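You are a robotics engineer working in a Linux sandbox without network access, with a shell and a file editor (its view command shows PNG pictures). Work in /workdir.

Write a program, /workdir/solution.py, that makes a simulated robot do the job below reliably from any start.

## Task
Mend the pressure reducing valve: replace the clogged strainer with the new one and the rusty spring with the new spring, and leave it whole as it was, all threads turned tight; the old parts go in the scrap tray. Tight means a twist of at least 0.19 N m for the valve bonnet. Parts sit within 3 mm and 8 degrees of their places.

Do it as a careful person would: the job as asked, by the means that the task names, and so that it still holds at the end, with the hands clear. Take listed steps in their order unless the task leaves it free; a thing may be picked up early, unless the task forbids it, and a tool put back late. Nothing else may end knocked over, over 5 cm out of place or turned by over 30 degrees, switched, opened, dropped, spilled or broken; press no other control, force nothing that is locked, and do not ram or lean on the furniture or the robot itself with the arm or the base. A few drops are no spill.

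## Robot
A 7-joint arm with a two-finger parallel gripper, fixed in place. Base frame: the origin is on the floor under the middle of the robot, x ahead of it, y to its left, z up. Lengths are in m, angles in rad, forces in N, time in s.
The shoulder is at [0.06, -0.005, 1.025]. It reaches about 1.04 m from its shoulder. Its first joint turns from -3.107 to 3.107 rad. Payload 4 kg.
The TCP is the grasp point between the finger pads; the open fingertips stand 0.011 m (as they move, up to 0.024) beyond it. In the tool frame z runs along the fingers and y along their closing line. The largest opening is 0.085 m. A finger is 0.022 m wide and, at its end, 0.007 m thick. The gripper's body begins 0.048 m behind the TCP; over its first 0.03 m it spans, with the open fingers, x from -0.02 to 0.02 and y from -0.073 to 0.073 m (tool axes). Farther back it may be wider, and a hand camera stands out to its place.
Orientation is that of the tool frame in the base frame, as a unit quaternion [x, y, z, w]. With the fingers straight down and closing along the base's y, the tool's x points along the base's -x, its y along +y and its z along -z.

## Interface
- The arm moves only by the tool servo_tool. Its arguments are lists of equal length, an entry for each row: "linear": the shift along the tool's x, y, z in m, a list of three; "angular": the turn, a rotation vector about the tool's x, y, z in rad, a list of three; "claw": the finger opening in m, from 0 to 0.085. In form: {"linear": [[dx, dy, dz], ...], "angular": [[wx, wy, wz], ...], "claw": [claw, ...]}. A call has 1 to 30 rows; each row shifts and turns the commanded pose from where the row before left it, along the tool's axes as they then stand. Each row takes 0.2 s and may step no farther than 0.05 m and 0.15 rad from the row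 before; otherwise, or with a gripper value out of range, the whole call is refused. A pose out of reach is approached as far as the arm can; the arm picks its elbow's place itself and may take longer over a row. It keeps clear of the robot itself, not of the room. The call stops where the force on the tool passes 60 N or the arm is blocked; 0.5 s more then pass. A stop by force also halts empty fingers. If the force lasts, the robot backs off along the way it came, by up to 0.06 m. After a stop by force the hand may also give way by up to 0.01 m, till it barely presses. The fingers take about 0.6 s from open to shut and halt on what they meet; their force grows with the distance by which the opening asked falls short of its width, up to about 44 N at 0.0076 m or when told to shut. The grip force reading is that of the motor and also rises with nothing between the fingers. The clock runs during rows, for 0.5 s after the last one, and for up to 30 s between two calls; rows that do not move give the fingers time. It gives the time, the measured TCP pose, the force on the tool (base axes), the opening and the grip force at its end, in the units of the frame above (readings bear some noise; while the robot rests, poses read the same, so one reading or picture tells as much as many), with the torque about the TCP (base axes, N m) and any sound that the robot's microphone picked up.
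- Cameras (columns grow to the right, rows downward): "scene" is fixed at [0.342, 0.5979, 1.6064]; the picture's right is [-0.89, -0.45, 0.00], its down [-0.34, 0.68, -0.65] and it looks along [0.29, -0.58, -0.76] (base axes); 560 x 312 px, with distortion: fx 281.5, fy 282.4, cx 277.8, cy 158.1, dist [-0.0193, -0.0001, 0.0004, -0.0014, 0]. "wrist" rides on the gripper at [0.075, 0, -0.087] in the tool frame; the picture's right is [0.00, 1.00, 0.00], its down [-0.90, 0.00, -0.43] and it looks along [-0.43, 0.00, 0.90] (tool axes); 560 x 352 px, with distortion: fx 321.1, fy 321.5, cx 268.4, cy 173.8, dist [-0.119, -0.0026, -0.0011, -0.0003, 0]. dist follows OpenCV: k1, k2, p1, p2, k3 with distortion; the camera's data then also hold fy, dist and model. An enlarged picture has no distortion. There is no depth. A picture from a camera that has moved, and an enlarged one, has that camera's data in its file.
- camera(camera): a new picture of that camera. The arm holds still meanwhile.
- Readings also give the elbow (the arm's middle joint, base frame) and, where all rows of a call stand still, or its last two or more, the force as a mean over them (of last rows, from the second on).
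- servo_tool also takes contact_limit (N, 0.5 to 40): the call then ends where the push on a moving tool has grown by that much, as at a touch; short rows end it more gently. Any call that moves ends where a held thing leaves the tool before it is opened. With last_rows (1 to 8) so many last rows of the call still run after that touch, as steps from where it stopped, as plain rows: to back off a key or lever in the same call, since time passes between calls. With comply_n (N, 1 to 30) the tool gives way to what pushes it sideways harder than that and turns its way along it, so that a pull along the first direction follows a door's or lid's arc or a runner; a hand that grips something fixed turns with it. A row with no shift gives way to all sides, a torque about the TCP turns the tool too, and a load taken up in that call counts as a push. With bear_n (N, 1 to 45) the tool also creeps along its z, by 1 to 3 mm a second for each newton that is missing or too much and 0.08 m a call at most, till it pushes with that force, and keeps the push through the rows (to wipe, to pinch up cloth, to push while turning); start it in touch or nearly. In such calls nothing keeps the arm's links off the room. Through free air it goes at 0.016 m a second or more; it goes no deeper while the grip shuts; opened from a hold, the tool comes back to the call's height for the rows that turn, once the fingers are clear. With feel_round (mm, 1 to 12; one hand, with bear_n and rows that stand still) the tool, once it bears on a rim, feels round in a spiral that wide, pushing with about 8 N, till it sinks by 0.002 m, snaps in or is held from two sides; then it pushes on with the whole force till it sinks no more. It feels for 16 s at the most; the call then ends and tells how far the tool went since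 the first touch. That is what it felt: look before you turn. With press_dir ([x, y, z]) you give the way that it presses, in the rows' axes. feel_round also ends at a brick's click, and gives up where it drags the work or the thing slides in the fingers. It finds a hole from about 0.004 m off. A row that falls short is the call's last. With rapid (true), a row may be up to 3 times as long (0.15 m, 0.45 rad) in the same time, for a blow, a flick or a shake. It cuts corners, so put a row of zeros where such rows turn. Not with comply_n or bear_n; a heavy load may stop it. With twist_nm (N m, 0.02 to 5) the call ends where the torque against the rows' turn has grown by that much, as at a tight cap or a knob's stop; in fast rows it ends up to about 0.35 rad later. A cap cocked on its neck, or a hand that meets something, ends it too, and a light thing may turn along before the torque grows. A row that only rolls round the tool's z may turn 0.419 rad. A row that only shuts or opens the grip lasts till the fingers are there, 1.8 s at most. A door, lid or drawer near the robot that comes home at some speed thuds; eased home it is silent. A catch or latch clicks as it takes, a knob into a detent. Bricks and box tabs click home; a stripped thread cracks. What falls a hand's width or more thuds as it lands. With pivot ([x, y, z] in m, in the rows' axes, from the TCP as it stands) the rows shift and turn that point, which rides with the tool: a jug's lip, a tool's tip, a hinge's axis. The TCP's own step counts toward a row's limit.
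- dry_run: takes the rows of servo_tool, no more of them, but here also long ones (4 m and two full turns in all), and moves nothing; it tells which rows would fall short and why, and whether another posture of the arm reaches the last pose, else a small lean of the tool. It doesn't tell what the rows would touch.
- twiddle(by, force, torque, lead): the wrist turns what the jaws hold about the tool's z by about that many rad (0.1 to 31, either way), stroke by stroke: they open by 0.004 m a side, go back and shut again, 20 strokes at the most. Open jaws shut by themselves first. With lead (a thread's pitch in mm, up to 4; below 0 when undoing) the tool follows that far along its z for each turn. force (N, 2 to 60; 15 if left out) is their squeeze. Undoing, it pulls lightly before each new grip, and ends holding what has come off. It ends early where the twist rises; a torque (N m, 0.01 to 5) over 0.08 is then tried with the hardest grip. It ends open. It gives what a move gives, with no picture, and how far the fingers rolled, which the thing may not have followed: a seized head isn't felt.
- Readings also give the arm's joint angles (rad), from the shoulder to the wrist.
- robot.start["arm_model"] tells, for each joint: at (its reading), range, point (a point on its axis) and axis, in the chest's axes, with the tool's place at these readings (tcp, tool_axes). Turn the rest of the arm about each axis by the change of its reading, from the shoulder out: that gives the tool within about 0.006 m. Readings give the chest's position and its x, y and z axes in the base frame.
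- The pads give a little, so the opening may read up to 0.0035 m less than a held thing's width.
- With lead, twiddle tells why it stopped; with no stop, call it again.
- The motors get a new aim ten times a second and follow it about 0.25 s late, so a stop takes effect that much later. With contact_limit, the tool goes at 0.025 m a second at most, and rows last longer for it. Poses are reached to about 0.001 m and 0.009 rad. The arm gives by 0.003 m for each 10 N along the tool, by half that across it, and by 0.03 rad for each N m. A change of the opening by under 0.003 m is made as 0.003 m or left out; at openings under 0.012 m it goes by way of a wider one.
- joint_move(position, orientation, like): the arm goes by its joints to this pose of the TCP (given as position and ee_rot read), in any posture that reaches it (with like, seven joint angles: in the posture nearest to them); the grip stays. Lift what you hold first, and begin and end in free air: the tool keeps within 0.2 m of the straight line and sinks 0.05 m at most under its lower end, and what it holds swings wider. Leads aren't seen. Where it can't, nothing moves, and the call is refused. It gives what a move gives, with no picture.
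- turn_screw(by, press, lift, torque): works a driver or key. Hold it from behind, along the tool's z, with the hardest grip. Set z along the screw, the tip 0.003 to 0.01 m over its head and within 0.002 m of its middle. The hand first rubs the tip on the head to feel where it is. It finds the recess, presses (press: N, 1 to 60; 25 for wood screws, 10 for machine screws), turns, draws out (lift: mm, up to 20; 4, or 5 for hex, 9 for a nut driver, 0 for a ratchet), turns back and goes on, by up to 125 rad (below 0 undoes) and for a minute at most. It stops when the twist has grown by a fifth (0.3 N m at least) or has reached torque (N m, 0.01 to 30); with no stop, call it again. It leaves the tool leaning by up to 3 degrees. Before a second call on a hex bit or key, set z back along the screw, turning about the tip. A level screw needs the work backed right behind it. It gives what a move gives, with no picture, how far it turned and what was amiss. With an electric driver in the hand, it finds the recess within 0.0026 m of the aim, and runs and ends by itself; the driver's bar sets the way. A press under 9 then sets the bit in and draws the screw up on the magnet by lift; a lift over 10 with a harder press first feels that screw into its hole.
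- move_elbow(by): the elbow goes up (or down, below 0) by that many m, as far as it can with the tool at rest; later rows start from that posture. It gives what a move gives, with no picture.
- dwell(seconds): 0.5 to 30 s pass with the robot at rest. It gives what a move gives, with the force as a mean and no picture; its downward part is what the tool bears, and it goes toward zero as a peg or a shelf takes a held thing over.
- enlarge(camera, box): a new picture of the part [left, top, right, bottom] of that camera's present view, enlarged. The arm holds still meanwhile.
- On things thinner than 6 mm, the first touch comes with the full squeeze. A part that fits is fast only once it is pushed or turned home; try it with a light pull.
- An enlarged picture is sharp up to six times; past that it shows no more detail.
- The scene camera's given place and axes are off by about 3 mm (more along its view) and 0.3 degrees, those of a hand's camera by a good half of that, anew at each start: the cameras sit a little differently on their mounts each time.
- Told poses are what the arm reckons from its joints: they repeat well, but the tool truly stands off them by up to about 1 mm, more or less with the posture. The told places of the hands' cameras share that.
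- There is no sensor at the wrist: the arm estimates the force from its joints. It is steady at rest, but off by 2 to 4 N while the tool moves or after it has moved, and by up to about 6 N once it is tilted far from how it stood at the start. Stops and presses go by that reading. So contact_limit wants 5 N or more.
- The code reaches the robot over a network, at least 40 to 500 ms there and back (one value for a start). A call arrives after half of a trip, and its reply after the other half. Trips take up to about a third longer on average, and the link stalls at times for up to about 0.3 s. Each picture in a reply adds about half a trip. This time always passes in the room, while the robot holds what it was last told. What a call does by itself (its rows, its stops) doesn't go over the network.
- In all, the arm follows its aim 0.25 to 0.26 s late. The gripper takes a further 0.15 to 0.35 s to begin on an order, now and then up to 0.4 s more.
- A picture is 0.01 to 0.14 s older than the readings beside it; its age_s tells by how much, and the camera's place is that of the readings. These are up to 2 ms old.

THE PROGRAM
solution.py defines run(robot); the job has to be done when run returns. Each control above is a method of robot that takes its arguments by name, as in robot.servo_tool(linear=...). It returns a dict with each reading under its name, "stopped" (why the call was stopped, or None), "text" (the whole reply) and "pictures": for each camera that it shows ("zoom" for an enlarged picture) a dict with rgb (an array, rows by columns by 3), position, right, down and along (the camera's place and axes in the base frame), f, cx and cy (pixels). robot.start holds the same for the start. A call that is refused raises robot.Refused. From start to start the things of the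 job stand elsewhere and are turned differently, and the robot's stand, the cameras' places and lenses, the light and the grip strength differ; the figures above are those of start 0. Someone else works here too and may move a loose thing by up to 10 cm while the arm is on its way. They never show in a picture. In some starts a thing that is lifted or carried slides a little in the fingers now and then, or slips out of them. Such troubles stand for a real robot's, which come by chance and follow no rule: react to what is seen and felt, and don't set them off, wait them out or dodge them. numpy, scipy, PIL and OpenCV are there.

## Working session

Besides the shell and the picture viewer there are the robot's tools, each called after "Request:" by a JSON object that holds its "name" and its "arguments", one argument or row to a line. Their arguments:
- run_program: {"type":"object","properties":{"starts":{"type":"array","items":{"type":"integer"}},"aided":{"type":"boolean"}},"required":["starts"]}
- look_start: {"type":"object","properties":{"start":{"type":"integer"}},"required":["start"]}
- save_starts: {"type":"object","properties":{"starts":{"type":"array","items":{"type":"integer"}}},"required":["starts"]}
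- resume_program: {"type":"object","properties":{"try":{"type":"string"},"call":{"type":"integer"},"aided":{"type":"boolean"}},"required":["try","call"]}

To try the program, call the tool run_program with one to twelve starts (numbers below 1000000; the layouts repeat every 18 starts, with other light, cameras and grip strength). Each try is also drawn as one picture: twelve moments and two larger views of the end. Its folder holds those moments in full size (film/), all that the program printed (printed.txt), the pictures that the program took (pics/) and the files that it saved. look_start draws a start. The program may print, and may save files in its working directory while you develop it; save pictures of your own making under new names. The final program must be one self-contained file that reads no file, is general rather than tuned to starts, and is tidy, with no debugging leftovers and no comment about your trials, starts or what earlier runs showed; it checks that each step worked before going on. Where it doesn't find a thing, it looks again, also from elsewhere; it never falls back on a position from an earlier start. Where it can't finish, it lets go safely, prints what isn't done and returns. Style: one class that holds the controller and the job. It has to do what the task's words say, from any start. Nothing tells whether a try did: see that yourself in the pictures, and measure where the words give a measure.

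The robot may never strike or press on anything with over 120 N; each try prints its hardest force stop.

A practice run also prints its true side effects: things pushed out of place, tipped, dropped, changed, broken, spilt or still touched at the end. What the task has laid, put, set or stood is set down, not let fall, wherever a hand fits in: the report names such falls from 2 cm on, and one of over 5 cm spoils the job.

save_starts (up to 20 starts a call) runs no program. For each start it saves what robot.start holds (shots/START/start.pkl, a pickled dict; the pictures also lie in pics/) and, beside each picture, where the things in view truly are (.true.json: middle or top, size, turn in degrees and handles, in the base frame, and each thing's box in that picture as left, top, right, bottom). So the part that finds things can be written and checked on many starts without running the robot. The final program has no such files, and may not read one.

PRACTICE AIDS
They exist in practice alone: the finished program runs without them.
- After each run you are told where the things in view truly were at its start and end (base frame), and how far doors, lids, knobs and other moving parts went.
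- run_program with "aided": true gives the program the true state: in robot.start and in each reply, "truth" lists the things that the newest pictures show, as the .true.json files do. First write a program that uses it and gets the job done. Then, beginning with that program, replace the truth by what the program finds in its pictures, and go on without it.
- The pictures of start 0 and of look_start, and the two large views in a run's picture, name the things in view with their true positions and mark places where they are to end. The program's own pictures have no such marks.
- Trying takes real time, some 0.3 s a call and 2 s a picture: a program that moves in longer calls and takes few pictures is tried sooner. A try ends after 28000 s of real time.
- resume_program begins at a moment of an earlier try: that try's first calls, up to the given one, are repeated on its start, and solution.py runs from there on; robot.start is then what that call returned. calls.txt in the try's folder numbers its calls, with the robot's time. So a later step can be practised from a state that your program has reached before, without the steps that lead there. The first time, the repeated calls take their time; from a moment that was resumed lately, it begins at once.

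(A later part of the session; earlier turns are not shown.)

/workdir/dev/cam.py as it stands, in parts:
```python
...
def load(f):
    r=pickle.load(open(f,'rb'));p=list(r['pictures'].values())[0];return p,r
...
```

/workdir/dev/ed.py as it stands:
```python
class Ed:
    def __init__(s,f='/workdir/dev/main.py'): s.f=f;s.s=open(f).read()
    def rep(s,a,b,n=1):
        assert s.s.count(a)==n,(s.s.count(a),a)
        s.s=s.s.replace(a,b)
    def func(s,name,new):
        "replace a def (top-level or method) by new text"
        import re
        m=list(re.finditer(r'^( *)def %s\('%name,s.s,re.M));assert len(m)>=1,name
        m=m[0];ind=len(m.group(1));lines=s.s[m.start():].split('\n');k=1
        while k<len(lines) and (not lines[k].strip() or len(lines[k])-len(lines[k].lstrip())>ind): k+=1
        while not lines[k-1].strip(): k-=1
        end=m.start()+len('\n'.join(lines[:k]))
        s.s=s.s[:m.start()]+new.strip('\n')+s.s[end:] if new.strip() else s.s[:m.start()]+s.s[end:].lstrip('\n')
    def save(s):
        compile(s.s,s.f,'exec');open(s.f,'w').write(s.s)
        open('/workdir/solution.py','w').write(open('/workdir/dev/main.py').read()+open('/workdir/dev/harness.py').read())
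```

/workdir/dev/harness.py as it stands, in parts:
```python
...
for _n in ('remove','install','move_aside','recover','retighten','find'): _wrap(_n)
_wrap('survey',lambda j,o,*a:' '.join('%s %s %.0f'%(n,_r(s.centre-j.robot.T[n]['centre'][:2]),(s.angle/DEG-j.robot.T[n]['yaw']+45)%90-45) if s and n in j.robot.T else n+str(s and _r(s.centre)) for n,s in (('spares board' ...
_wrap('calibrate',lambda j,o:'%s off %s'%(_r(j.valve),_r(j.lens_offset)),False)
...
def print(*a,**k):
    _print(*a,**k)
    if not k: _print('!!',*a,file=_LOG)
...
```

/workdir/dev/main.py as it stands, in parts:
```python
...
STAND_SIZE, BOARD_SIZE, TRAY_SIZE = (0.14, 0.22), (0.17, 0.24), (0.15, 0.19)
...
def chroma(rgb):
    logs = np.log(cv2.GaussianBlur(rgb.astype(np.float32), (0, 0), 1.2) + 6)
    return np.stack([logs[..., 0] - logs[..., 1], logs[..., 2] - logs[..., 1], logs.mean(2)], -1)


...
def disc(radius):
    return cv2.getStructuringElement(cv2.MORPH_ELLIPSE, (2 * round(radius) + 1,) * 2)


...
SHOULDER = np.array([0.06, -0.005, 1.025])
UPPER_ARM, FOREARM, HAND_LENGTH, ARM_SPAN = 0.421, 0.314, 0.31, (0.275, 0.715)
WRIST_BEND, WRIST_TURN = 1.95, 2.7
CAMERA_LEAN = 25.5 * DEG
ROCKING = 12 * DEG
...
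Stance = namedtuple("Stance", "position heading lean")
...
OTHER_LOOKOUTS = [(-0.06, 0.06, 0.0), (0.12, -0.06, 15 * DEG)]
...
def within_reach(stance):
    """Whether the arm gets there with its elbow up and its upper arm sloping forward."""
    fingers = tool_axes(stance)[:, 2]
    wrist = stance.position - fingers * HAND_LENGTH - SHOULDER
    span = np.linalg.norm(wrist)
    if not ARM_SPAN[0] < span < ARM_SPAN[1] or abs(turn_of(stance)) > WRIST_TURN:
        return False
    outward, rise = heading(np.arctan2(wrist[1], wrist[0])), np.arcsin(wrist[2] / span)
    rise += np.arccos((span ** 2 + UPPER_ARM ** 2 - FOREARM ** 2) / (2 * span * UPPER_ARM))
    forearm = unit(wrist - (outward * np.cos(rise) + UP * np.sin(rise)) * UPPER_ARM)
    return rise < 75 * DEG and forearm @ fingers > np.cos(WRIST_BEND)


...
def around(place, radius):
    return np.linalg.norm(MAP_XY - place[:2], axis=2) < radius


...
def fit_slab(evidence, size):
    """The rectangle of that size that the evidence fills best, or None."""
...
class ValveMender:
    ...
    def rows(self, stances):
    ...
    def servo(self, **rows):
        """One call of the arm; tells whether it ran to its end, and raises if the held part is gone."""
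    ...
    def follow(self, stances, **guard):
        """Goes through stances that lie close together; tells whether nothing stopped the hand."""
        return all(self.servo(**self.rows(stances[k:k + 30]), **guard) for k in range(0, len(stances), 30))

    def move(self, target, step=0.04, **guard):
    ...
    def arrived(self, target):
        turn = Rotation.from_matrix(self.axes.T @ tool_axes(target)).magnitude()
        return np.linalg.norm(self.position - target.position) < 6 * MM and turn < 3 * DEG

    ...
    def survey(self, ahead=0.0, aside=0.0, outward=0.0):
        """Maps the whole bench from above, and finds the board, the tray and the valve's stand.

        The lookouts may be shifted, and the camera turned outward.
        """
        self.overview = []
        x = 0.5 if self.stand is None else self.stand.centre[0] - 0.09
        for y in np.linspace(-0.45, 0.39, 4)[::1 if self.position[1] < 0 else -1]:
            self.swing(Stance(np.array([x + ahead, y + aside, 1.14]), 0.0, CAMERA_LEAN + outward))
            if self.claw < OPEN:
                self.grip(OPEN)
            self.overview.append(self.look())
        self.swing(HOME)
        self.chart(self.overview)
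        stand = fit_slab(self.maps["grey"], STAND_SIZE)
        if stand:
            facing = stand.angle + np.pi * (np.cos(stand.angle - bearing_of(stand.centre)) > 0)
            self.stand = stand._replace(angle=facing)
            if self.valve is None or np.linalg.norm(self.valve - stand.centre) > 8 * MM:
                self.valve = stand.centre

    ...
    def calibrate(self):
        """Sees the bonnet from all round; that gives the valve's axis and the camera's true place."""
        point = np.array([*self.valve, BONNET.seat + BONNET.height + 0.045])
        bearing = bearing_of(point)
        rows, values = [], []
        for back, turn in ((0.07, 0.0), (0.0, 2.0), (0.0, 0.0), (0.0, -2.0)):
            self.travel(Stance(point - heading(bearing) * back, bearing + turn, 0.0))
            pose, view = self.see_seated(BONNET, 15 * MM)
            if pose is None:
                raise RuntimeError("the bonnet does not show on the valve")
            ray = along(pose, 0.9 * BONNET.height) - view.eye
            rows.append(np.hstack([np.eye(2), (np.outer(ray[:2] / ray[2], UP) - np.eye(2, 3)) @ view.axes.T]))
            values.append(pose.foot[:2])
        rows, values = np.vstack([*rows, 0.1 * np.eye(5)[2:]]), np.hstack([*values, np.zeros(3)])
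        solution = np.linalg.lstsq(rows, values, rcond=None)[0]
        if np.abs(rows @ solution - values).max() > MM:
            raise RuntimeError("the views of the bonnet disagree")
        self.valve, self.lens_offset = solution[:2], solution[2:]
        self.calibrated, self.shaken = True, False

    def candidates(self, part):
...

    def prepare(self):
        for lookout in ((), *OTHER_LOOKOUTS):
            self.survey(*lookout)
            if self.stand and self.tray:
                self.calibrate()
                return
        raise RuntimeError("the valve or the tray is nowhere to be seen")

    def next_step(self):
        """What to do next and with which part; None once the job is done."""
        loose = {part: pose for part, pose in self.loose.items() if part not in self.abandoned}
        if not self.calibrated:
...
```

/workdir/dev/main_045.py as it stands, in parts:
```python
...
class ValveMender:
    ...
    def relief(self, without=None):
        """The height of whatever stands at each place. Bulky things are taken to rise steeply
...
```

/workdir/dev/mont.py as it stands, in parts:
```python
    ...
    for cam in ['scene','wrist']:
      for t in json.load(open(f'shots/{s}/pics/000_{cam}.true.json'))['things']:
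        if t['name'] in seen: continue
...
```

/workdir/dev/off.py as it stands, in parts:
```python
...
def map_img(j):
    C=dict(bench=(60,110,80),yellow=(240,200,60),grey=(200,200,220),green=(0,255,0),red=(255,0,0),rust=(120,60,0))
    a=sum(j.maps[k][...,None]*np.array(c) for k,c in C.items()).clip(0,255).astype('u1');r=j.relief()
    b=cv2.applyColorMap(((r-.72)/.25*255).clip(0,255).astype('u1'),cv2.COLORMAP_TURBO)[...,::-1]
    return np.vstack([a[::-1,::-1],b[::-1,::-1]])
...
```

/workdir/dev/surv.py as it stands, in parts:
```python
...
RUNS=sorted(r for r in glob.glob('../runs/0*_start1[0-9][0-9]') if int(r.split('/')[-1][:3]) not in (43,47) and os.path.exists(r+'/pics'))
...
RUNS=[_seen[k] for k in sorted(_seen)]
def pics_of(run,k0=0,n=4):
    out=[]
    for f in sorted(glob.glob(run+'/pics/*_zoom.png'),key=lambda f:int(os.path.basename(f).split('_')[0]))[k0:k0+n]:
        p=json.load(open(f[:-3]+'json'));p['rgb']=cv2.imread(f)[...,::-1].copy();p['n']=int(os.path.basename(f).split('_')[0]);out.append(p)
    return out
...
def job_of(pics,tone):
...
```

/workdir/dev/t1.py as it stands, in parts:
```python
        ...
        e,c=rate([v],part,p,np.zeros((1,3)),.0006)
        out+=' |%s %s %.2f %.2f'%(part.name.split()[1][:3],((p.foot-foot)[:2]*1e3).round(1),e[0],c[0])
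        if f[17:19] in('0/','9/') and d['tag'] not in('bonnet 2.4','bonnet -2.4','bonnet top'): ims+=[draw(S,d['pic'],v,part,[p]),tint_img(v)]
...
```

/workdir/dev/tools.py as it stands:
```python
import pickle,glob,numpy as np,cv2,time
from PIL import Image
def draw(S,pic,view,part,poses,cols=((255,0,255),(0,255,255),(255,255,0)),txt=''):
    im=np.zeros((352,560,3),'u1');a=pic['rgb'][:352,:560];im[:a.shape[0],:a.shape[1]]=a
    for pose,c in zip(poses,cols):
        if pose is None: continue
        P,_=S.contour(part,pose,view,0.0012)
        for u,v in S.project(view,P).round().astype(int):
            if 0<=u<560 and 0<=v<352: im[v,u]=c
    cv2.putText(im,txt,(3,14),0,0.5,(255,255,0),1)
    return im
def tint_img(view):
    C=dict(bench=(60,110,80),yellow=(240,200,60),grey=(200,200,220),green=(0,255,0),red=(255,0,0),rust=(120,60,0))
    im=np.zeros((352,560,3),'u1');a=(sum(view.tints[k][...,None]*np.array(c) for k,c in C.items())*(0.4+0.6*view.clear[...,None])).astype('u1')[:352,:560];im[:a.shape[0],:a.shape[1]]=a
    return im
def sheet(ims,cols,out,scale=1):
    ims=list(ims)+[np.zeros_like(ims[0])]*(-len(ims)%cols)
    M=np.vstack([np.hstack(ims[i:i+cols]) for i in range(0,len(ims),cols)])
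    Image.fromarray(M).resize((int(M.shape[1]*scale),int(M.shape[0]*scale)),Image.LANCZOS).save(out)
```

```bash
cd /workdir/dev; cat > d3.py <<'EOF'
from tools import *
fs=[(int(f.split('/')[2]),f) for f in glob.glob('../shots/5???/pics/000_wrist.png')]
fs.sort()
ims=[]
for n,f in fs:
    a=cv2.resize(cv2.imread(f)[...,::-1],(140,88),interpolation=cv2.INTER_AREA).copy();cv2.putText(a,str(n-5000),(2,84),0,0.4,(255,255,0),1);ims.append(a)
sheet(ims,10,'a.png')
EOF
python d3.py
```

```text
(no output)
```

View /workdir/dev/a.png

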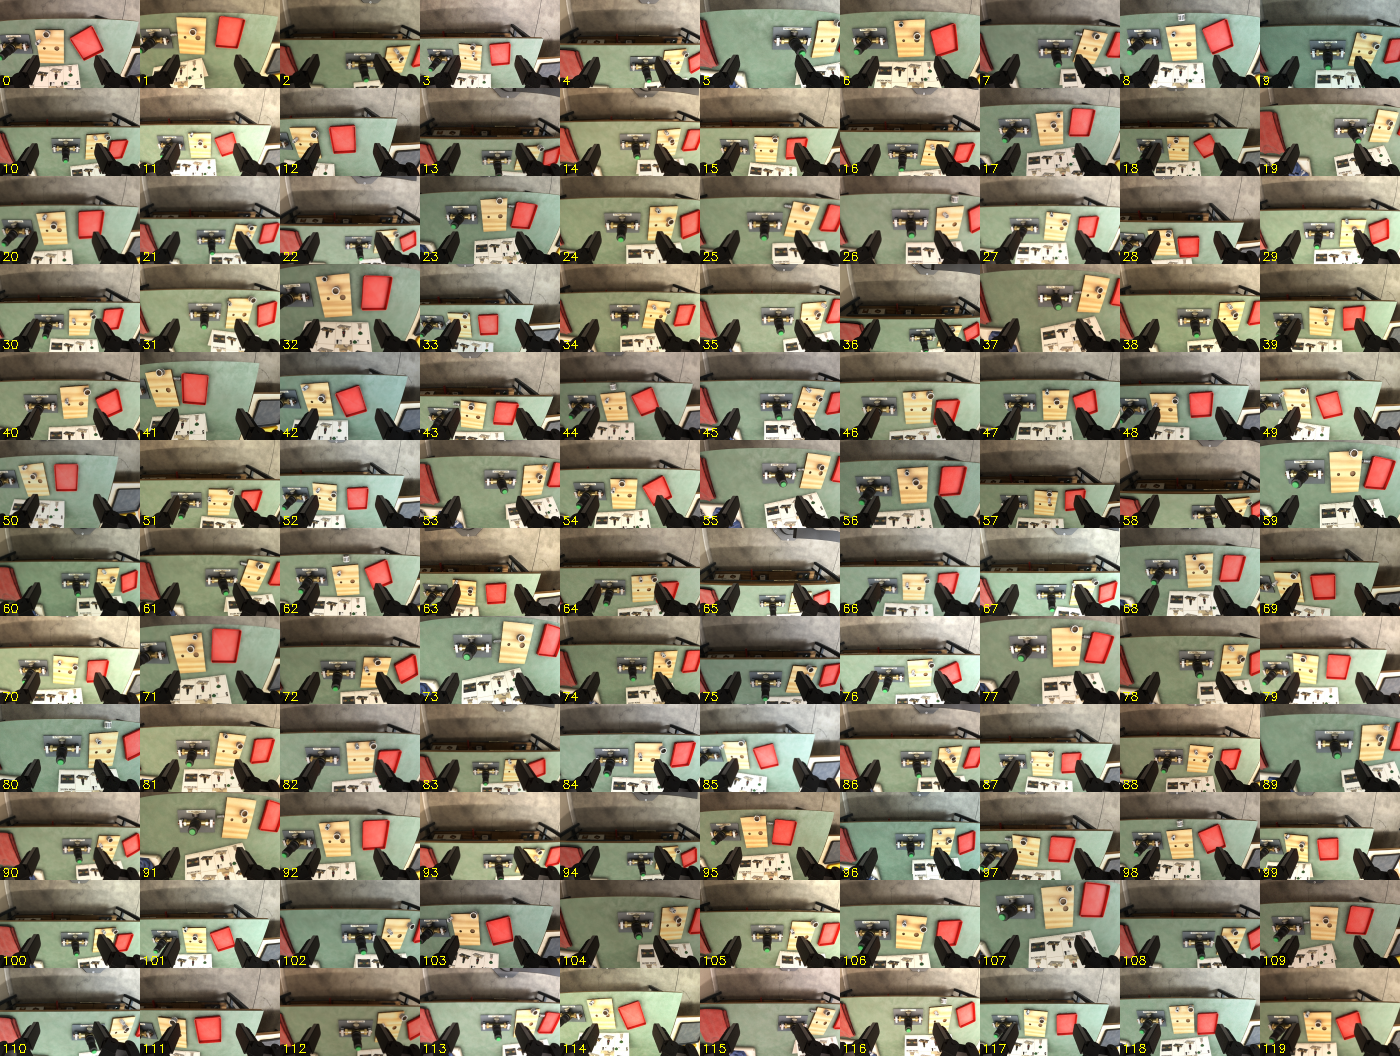

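```bash
cd /workdir/dev; cat > d4.py <<'EOF'
from surv import *
def tone2(rgbs):
    tones=np.vstack([chroma(rgb)[cv2.dilate(rgb.max(2),disc(3))<240] for rgb in rgbs])
    tones=tones[tones[:,2]>4]
    g=tones[:,0]+tones[:,1]/2
    return np.median(tones[g<np.percentile(g,10)+0.05],0)
R=[]
for f in sorted(glob.glob('../shots/5???/pics/000_wrist.png'))+[r+'/pics/000_wrist.png' for r in RUNS]:
    a=cv2.imread(f)[...,::-1];t=tone2([a]);n=int(re.findall(r'(\d+)/pics',f)[0])
    g=a.astype('f4').mean(2);hp=g-cv2.GaussianBlur(g,(0,0),1.5);m=np.abs(chroma(a)-t)[...,:2].max(2)<0.04;m=cv2.erode(m.astype('u1'),disc(4))>0
    R.append((n,*t,np.mean(a.max(2)>250),hp[m].std() if m.any() else 0))
R=np.array(R);np.set_printoptions(suppress=True,precision=2,linewidth=150)
for k,name in enumerate(['R/G','B/G','L','sat','noise'],1):
    o=np.argsort(R[:,k]);print(name,[(int(R[i,0]),round(R[i,k],2)) for i in [*o[:5],*o[-6:]]])
print(R[R[:,0]==154])
ims=[cv2.resize(cv2.imread('../runs/%s/pics/000_%s.png'%(r,c))[...,::-1],(560,330)) for r in ('046_start154','046_start153') for c in ('wrist','scene')]
sheet(ims,2,'a.png')
EOF
python d4.py
```

```text
R/G [(5009, np.float64(-0.23)), (5096, np.float64(-0.19)), (5042, np.float64(-0.18)), (103, np.float64(-0.17)), (153, np.float64(-0.16)), (124, np.float64(-0.03)), (5112, np.float64(-0.03)), (5037, np.float64(-0.02)), (5088, np.float64(-0.02)), (5014, np.float64(-0.01)), (154, np.float64(0.16))]
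B/G [(154, np.float64(-0.36)), (5038, np.float64(-0.29)), (5034, np.float64(-0.29)), (5001, np.float64(-0.29)), (148, np.float64(-0.28)), (104, np.float64(-0.12)), (5052, np.float64(-0.12)), (153, np.float64(-0.11)), (106, np.float64(-0.11)), (5042, np.float64(-0.11)), (5085, np.float64(-0.1))]
L [(5104, np.float64(4.76)), (149, np.float64(4.76)), (148, np.float64(4.79)), (5109, np.float64(4.8)), (5032, np.float64(4.81)), (5067, np.float64(5.25)), (5085, np.float64(5.26)), (5076, np.float64(5.26)), (122, np.float64(5.26)), (5065, np.float64(5.27)), (133, np.float64(5.31))]
sat [(5013, np.float64(0.0)), (5018, np.float64(0.0)), (5046, np.float64(0.0)), (5057, np.float64(0.0)), (5050, np.float64(0.0)), (5006, np.float64(0.17)), (5077, np.float64(0.17)), (5008, np.float64(0.18)), (5073, np.float64(0.18)), (5011, np.float64(0.19)), (5070, np.float64(0.2))]
noise [(5007, np.float64(0.81)), (5032, np.float64(0.83)), (117, np.float64(0.83)), (5061, np.float64(0.84)), (5014, np.float64(0.84)), (103, np.float64(2.15)), (5003, np.float64(2.17)), (5080, np.float64(2.18)), (5118, np.float64(2.24)), (5097, np.float64(2.25)), (5114, np.float64(2.3))]
[[154.     0.16  -0.36   5.1    0.15   1.77]]
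```

View /workdir/dev/a.png

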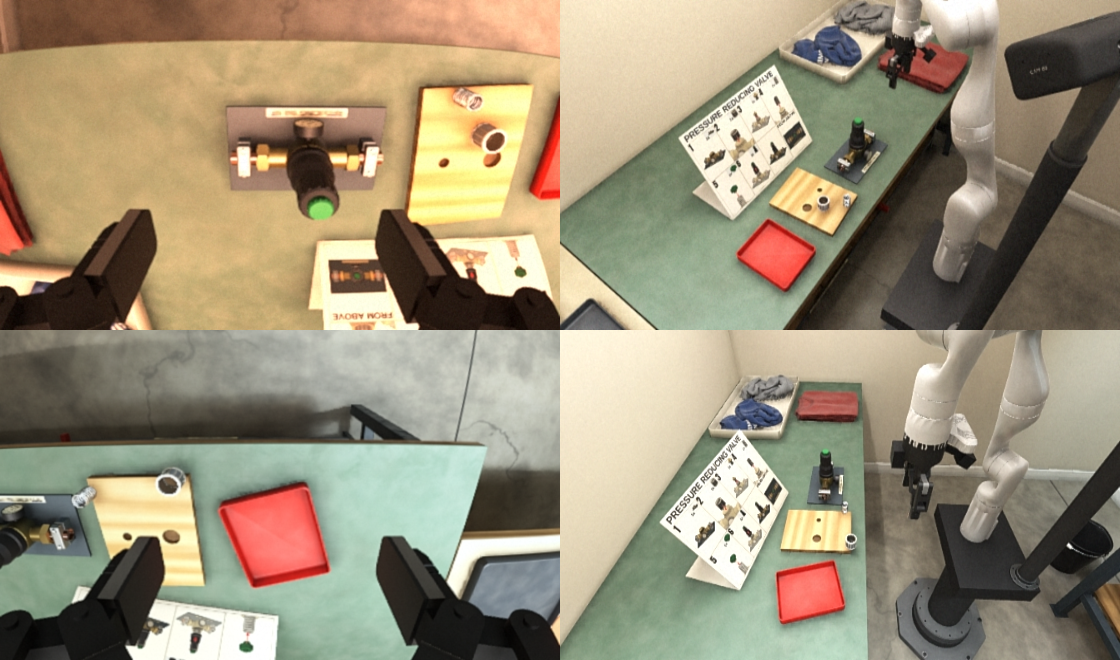

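```bash
cd /workdir/dev; python - <<'EOF'
from ed import Ed
e=Ed()
e.func('bench_tone','''
def bench_tone(rgb):
    """The bench's colour: that of the widest greenish area in a picture that is neither dark nor blown out."""
    tones = chroma(rgb)[cv2.dilate(rgb.max(2), disc(3)) < BLOWN_OUT]
    tones = tones[tones[:, 2] > 4]
    greenish = tones[:, 0] + tones[:, 1] / 2
    return np.median(tones[greenish < np.percentile(greenish, 10) + 0.05], 0)
''')
e.rep('''    tones = chroma(rgb) - tone
''','''    tones, blown_out = chroma(rgb) - tone, rgb[..., 0] >= BLOWN_OUT
    tones[blown_out, 0] = np.maximum(tones[blown_out, 0], NEUTRAL_REDNESS)
''')
e.rep('''    odds["bench"] *= rgb[..., 0] < 235
''','''    odds["bench"] *= ~blown_out
''')
e.rep('''
Pose = namedtuple("Pose", "foot axis")''','''
# Where red is blown out, a pixel is not the bench, and at least as red as a neutral grey.
BLOWN_OUT, NEUTRAL_REDNESS = 235, 0.1

Pose = namedtuple("Pose", "foot axis")''')
e.save()
EOF
cat > d5.py <<'EOF'
from surv import *
ims=[]
def cast(P,g): return [dict(p,rgb=(p['rgb']*np.array(g)).clip(0,255).astype('u1')) for p in P]
for r,g in (('046_start154',(1,1,1)),('046_start153',(1.35,1,0.85)),('042_start127',(1.3,1.05,0.9)),('045_start133',(1.15,1.15,1.15)),('045_start131',(0.85,1,1.3)),('038_start113',(0.55,0.55,0.55))):
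    P=cast(pics_of('../runs/'+r),g);t=bench_tone(P[0]['rgb']);j=job_of(P,t);print(r,t.round(2),j.stand and j.stand.centre,j.board and j.board.centre,j.tray and j.tray.centre)
    m=map_img(j);ims.append(np.vstack([m[100:400],m[540:840:2]]))
sheet(ims,2,'a.png',0.8)
EOF
python d5.py
```

```text
046_start154 [ 0.15 -0.34  5.12] [ 0.51625 -0.207  ] [0.5285  0.03925] [0.503   0.26075]
046_start153 [ 0.13 -0.31  5.12] [ 0.61475 -0.21225] [0.62775 0.0285 ] [0.62925 0.2545 ]
042_start127 [ 0.14 -0.41  5.18] [ 0.51525 -0.2115 ] [0.51925 0.017  ] [0.51625 0.2245 ]
045_start133 [-0.06 -0.23  5.29] [ 0.66375 -0.25775] None [0.67075 0.19775]
045_start131 [-0.25  0.06  5.13] [ 0.6185 -0.16  ] [0.627  0.0785] [0.6245  0.32375]
038_start113 [-0.08 -0.22  4.16] [ 0.61775 -0.16   ] [0.6255  0.08075] [0.6215 0.3245]
```

View /workdir/dev/a.png

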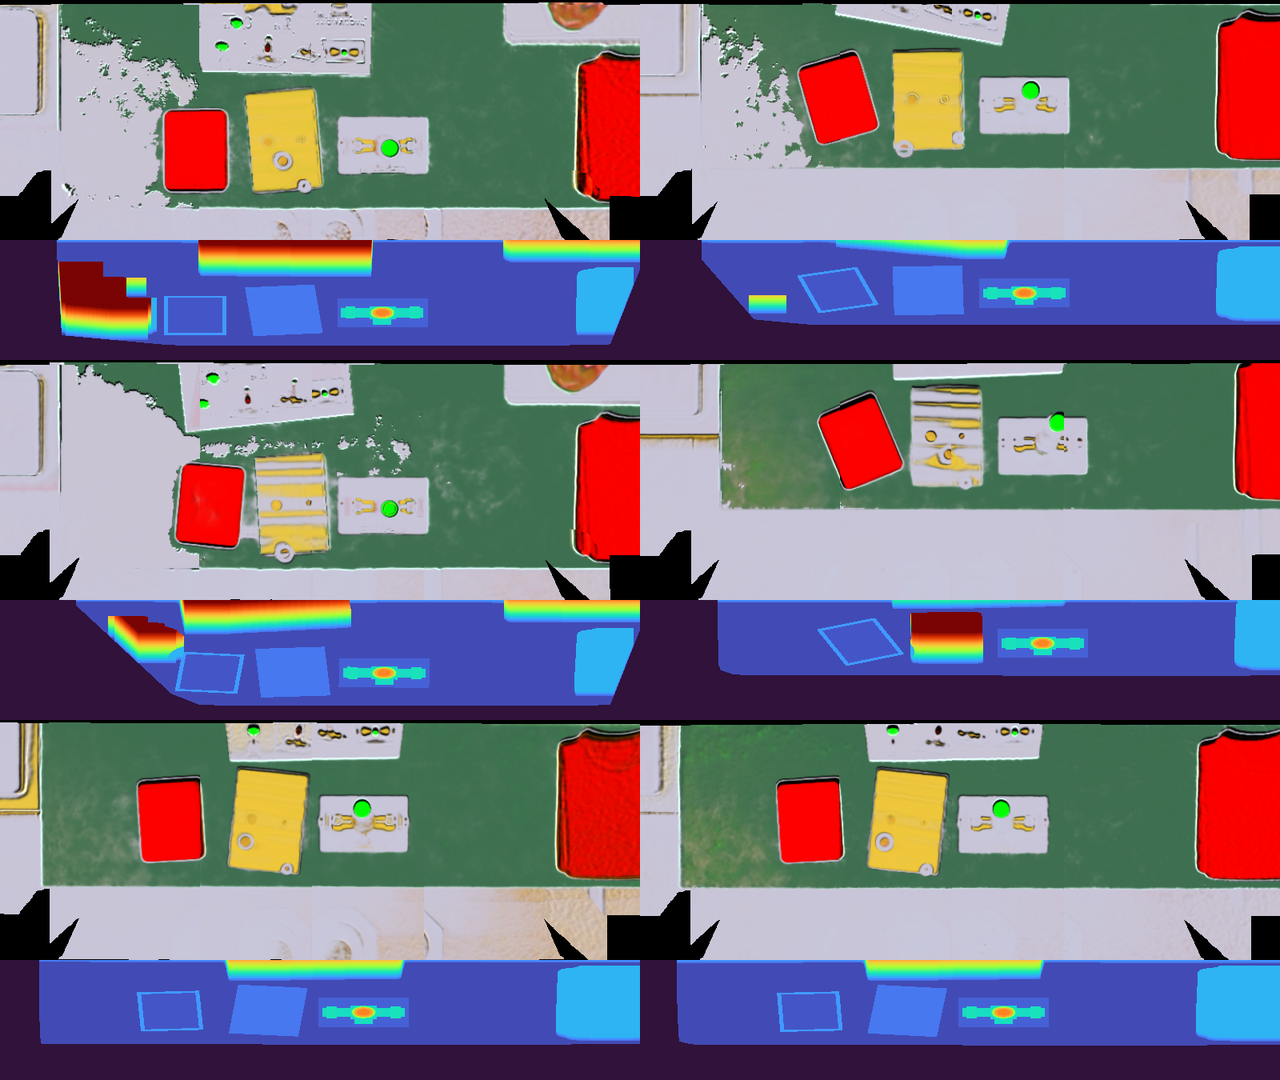

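```bash
cd /workdir/dev; cat > d6.py <<'EOF'
from surv import *
import json
R=[];ims=[]
for f in sorted(glob.glob('../shots/5???/pics/000_wrist.png')):
    a=cv2.imread(f)[...,::-1];n=int(re.findall(r'(\d+)/pics',f)[0])
    T=json.load(open(f[:-3]+'true.json'));T=T if isinstance(T,list) else T.get('things',T)
    b=[t for t in T if t['name']=='spares board']
    if not b: continue
    l,t,r,bo=[int(v) for v in b[0]['box']];c=a[max(t,0):bo,max(l,0):r]
    if c.size<3000: continue
    h,w=c.shape[:2];k=c[h//4:3*h//4,w//4:3*w//4].reshape(-1,3)
    R.append((np.percentile(k[:,2],70),np.mean(k[:,1]>250),n,cv2.resize(c,(140,140))))
R.sort(key=lambda r:-r[0])
for r in R[:12]: print(r[:3])
for b,g,n,c in R[:20]: cv2.putText(c,str(n),(2,135),0,0.5,(255,0,0),1);ims.append(c)
sheet(ims,10,'a.png')
for r in RUNS:
    P=pics_of(r);a=cv2.imread(r+'/pics/000_wrist.png')[...,::-1]
    print(r[-3:],'%.2f %.2f'%(bench_tone(a)[2],np.mean([bench_tone(p['rgb'])[2] for p in P])),end=' | ')
EOF
python d6.py
```

```text
(np.float64(184.0), np.float64(0.22468527640941435), 5084)
(np.float64(174.0), np.float64(0.11290322580645161), 5008)
(np.float64(174.0), np.float64(0.12329001367989056), 5059)
(np.float64(174.0), np.float64(0.11423632935260843), 5073)
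(np.float64(174.0), np.float64(0.0), 5080)
(np.float64(168.0), np.float64(0.0), 5046)
(np.float64(165.0), np.float64(0.0), 5082)
(np.float64(164.0), np.float64(0.00019054878048780488), 5077)
(np.float64(155.0), np.float64(0.0), 5000)
(np.float64(154.0), np.float64(0.03130511463844797), 5106)
(np.float64(148.0), np.float64(0.0020913770913770914), 5091)
(np.float64(148.0), np.float64(0.0), 5107)
100 5.00 4.90 | 101 4.94 4.89 | 102 4.99 4.96 | 103 5.01 5.01 | 104 4.99 4.89 | 105 4.96 4.81 | 106 5.10 5.00 | 107 5.03 4.89 | 108 4.90 4.86 | 109 4.96 4.85 | 110 4.91 4.97 | 111 5.02 4.81 | 112 4.86 4.85 | 113 4.86 4.73 | 114 5.05 4.87 | 115 5.19 4.97 | 116 5.04 4.93 | 117 4.90 4.95 | 118 5.19 4.96 | 119 5.13 5.04 | 120 5.01 4.93 | 121 5.02 4.98 | 122 5.26 5.08 | 123 4.83 4.84 | 124 4.98 4.89 | 125 5.02 4.89 | 126 4.89 4.84 | 127 5.12 5.11 | 128 5.21 5.04 | 129 5.11 5.01 | 130 5.12 4.85 | 131 5.07 4.95 | 132 4.88 4.86 | 133 5.31 5.14 | 134 4.95 4.87 | 135 4.94 4.77 | 136 5.19 5.04 | 137 4.99 4.92 | 138 4.85 4.94 | 139 4.93 4.83 | 140 5.03 4.96 | 141 4.85 4.81 | 142 5.14 4.97 | 143 4.95 4.78 | 144 4.82 4.73 | 145 5.02 4.98 | 146 4.88 4.88 | 147 5.06 5.02 | 148 4.79 4.78 | 149 4.76 4.84 | 150 4.87 4.81 | 151 5.04 5.05 | 152 5.13 5.05 | 153 5.17 5.06 | 154 5.10 5.01 | 
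```

View /workdir/dev/a.png

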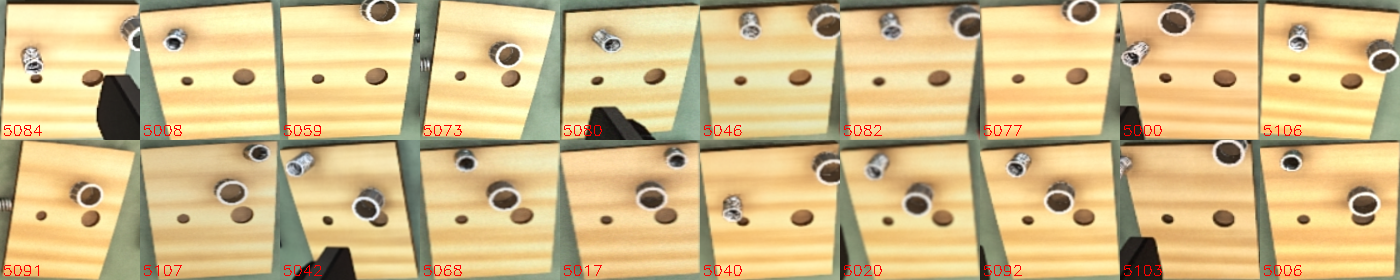

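```bash
cd /workdir/dev; python - <<'EOF'
from ed import Ed
e=Ed()
e.rep('''    tones, blown_out = chroma(rgb) - tone, rgb[..., 0] >= BLOWN_OUT
    tones[blown_out, 0] = np.maximum(tones[blown_out, 0], NEUTRAL_REDNESS)
''','''    tones = chroma(rgb) - tone
''')
e.rep('''    odds["bench"] *= ~blown_out
''','''    odds["bench"] *= rgb[..., :2].min(2) < BLOWN_OUT
    odds["green"] *= rgb[..., 0] < BLOWN_OUT
''')
e.rep('''# Where red is blown out, a pixel is not the bench, and at least as red as a neutral grey.
BLOWN_OUT, NEUTRAL_REDNESS = 235, 0.1
''','''# From this level on, a colour channel tells little about the tint.
BLOWN_OUT = 235
''')
e.rep('''        return all(self.servo(**self.rows(stances[k:k + 30]), **guard) for k in range(0, len(stances), 30))
''','''        for k in range(0, len(stances), 30):
            if k and not self.arrived(stances[k - 1]) or not self.servo(**self.rows(stances[k:k + 30]), **guard):
                return False
        return True
''')
e.rep('''        stand = fit_slab(self.maps["grey"], STAND_SIZE)
        if stand:
''','''        stand = fit_slab(self.maps["grey"] * around(SHOULDER, WORK_RADIUS + STAND_SIZE[1] / 2), STAND_SIZE)
        if stand and np.linalg.norm(stand.centre - SHOULDER[:2]) < WORK_RADIUS:
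''')
e.rep('''WRIST_BEND, WRIST_TURN = 1.95, 2.7
''','''WRIST_BEND, WRIST_TURN, WORK_RADIUS = 1.95, 2.7, 0.75
''')
e.func('prepare','''
    def prepare(self):
        """Finds the tray and the valve; a stand on which no bonnet shows is forgotten."""
        for lookout in ((), *OTHER_LOOKOUTS):
            self.stand = self.valve = None
            self.survey(*lookout)
            if self.stand and self.tray and self.calibrate():
                self.calibrated, self.shaken = True, False
                return
        raise RuntimeError("the valve or the tray is nowhere to be seen")
''')
e.rep('''        """Sees the bonnet from all round; that gives the valve's axis and the camera's true place."""''',
'''        """Sees the bonnet from all round, which gives the valve's axis and the camera's true place;
        tells whether the views show it and agree."""''')
e.rep('''                raise RuntimeError("the bonnet does not show on the valve")
''','''                return False
''')
e.rep('''            raise RuntimeError("the views of the bonnet disagree")
        self.valve, self.lens_offset = solution[:2], solution[2:]
        self.calibrated, self.shaken = True, False
''','''            return False
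        self.valve, self.lens_offset = solution[:2], solution[2:]
        return True
''')
e.save()
EOF
python d5.py; grep -n "calibrate\b\|calibrate(" main.py; python - <<'EOF'
import sys;sys.path.insert(0,'/workdir/dev')
from main import *
for r in np.arange(0.6,0.8,0.01):
    print(round(r,2),[within_reach(Stance(np.array([0.06+r,0,z]),0,0)) for z in (0.82,0.87,0.95,1.0)],end='; ')
EOF
```

```text
046_start154 [ 0.15 -0.34  5.12] [ 0.51625 -0.207  ] [0.5285 0.0385] [0.503   0.26075]
046_start153 [ 0.13 -0.31  5.12] [ 0.61475 -0.21225] [0.62775 0.0285 ] [0.62925 0.2545 ]
042_start127 [ 0.14 -0.41  5.18] [ 0.514   -0.21225] [0.51775 0.01775] [0.51625 0.2245 ]
045_start133 [-0.06 -0.23  5.29] [ 0.66375 -0.25775] None [0.67075 0.19775]
045_start131 [-0.25  0.06  5.13] [ 0.6185 -0.16  ] [0.627  0.0785] [0.6245  0.32375]
038_start113 [-0.08 -0.22  4.16] [ 0.61775 -0.16   ] [0.6255  0.08075] [0.6215 0.3245]
962:    def calibrate(self):
1592:            if self.stand and self.tray and self.calibrate():
0.6 [np.True_, np.True_, np.True_, np.True_]; 0.61 [np.True_, np.True_, np.True_, np.True_]; 0.62 [np.True_, np.True_, np.True_, np.True_]; 0.63 [np.True_, np.True_, np.True_, np.True_]; 0.64 [np.True_, np.True_, np.True_, np.True_]; 0.65 [np.True_, np.True_, np.True_, np.True_]; 0.66 [np.True_, np.True_, np.True_, False]; 0.67 [np.True_, np.True_, np.True_, False]; 0.68 [np.True_, np.True_, False, False]; 0.69 [np.True_, np.True_, False, False]; 0.7 [np.True_, False, False, False]; 0.71 [False, False, False, False]; 0.72 [False, False, False, False]; 0.73 [False, False, False, False]; 0.74 [False, False, False, False]; 0.75 [False, False, False, False]; 0.76 [False, False, False, False]; 0.77 [False, False, False, False]; 0.78 [False, False, False, False]; 0.79 [False, False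, False, False]; 0.8 [False, False, False, False]; 
```

View /workdir/dev/a.png

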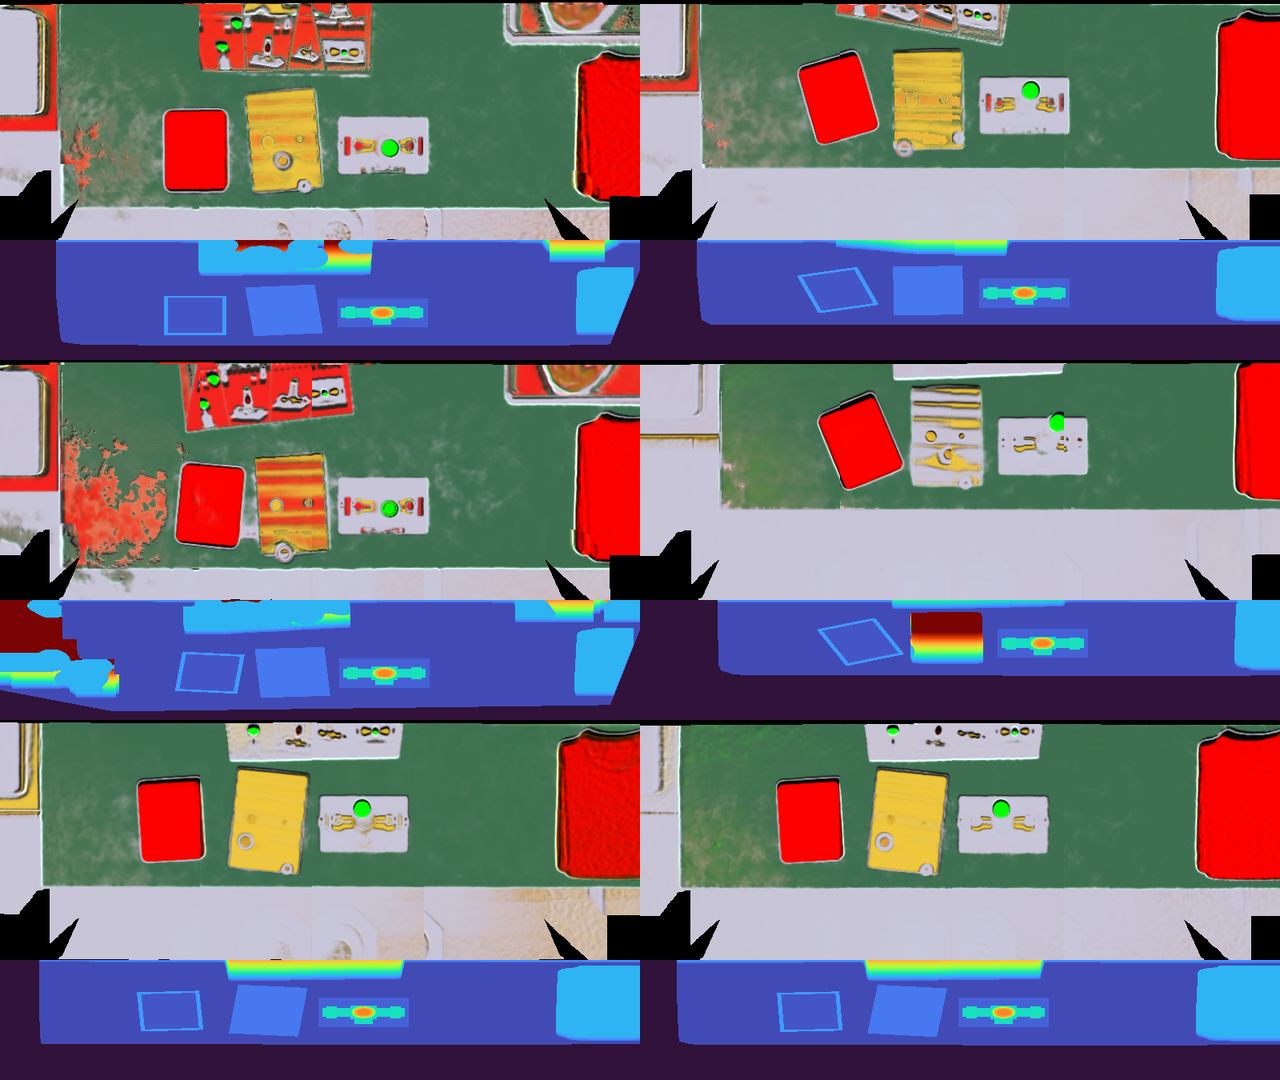

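```bash
cd /workdir/dev; python - <<'EOF'
from ed import Ed
e=Ed()
e.rep('''    tones = chroma(rgb) - tone
''','''    tones, glare = chroma(rgb) - tone, rgb[..., :2].min(2) >= BLOWN_OUT
    tones[glare, 0] = np.maximum(tones[glare, 0], NEUTRAL_REDNESS)
''')
e.rep('''    odds["bench"] *= rgb[..., :2].min(2) < BLOWN_OUT
    odds["green"] *= rgb[..., 0] < BLOWN_OUT
''','''    odds["bench"] *= ~glare
''')
e.rep('''# From this level on, a colour channel tells little about the tint.
BLOWN_OUT = 235
''','''# Where red and green are both blown out, a pixel is not the bench, and at least as red as a neutral grey.
BLOWN_OUT, NEUTRAL_REDNESS = 235, 0.1
''')
e.save()
EOF
python d5.py
```

```text
046_start154 [ 0.15 -0.34  5.12] [ 0.51625 -0.207  ] [0.529  0.0385] [0.503   0.26075]
046_start153 [ 0.13 -0.31  5.12] [ 0.61475 -0.21225] [0.62825 0.0285 ] [0.62925 0.2545 ]
042_start127 [ 0.14 -0.41  5.18] [ 0.51475 -0.2115 ] [0.51775 0.017  ] [0.51625 0.2245 ]
045_start133 [-0.06 -0.23  5.29] [ 0.66375 -0.25775] None [0.67075 0.19775]
045_start131 [-0.25  0.06  5.13] [ 0.6185 -0.16  ] [0.627  0.0785] [0.6245  0.32375]
038_start113 [-0.08 -0.22  4.16] [ 0.61775 -0.16   ] [0.6255  0.08075] [0.6215 0.3245]
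```

View /workdir/dev/a.png

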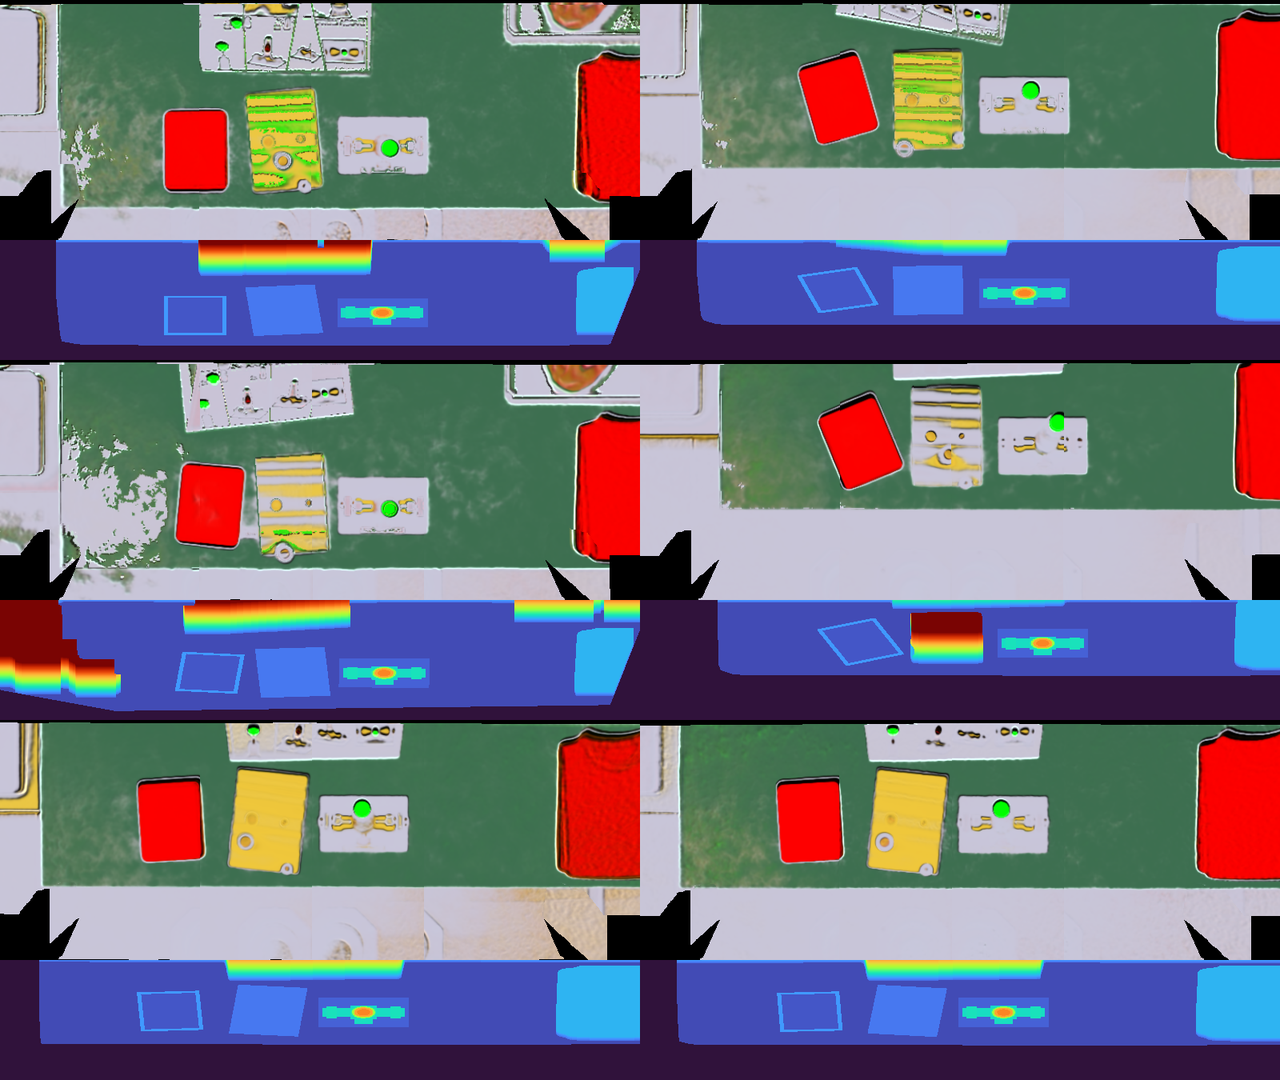

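```bash
cd /workdir/dev; python - <<'EOF'
from ed import Ed
e=Ed()
e.rep('''    tones, glare = chroma(rgb) - tone, rgb[..., :2].min(2) >= BLOWN_OUT
    tones[glare, 0] = np.maximum(tones[glare, 0], NEUTRAL_REDNESS)
''','''    tones, blown_out = chroma(rgb) - tone, rgb[..., 0] >= BLOWN_OUT
    tones[blown_out, 0] = np.maximum(tones[blown_out, 0], NEUTRAL_REDNESS)
''')
e.rep('''    odds["bench"] *= ~glare
''','''    odds["bench"] *= rgb[..., :2].min(2) < PAPER_WHITE
''')
e.rep('''# Where red and green are both blown out, a pixel is not the bench, and at least as red as a neutral grey.
BLOWN_OUT, NEUTRAL_REDNESS = 235, 0.1
''','''# The bench is darker than paper. Where red is blown out, a pixel is at least as red as a neutral grey.
PAPER_WHITE, BLOWN_OUT, NEUTRAL_REDNESS = 235, 248, 0.1
''')
e.rep('''    tones = chroma(rgb)[cv2.dilate(rgb.max(2), disc(3)) < BLOWN_OUT]''','''    tones = chroma(rgb)[cv2.dilate(rgb.max(2), disc(3)) < PAPER_WHITE]''')
e.rep("that is neither dark nor blown out.","that is neither dark nor glaring.")
e.save()
EOF
python d5.py
cat > d7.py <<'EOF'
from surv import *
import importlib.util
sp=importlib.util.spec_from_file_location('old','main_045.py');O=importlib.util.module_from_spec(sp);sp.loader.exec_module(O)
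import surv
for r in RUNS:
    P=pics_of(r);res=[]
    for M in (O,S):
        surv.make_view=M.make_view;surv.ValveMender=M.ValveMender
        j=job_of(P,M.bench_tone(P[0]['rgb']));res.append(j)
    a,b=res
    d=[np.round(1e3*np.linalg.norm(getattr(a,k).centre-getattr(b,k).centre),1) if getattr(a,k) and getattr(b,k) else (bool(getattr(a,k)),bool(getattr(b,k))) for k in('stand','board','tray')]
    dr=np.mean(np.abs(a.relief()-b.relief())>0.03)
    if any(not isinstance(x,float) or x>1 for x in d) or dr>0.003: print(r[-3:],d,round(dr,3))
EOF
python d7.py
```

```text
046_start154 [ 0.15 -0.34  5.12] [ 0.51625 -0.207  ] [0.52775 0.0385 ] [0.503   0.26075]
046_start153 [ 0.13 -0.31  5.12] [ 0.61475 -0.21225] [0.62775 0.0285 ] [0.62925 0.2545 ]
042_start127 [ 0.14 -0.41  5.18] [ 0.51475 -0.2115 ] [0.51925 0.017  ] [0.51625 0.2245 ]
045_start133 [-0.06 -0.23  5.29] [ 0.66375 -0.25775] None [0.67075 0.19775]
045_start131 [-0.25  0.06  5.13] [ 0.6185 -0.16  ] [0.627  0.0785] [0.6245  0.32375]
038_start113 [-0.08 -0.22  4.16] [ 0.61775 -0.16   ] [0.6255  0.08075] [0.6215 0.3245]
114 [np.float64(1.5), np.float64(0.0), np.float64(0.0)] 0.0
121 [np.float64(0.0), np.float64(0.0), np.float64(1.1)] 0.001
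154 [(False, True), np.float64(51.4), np.float64(3.2)] 0.633
```

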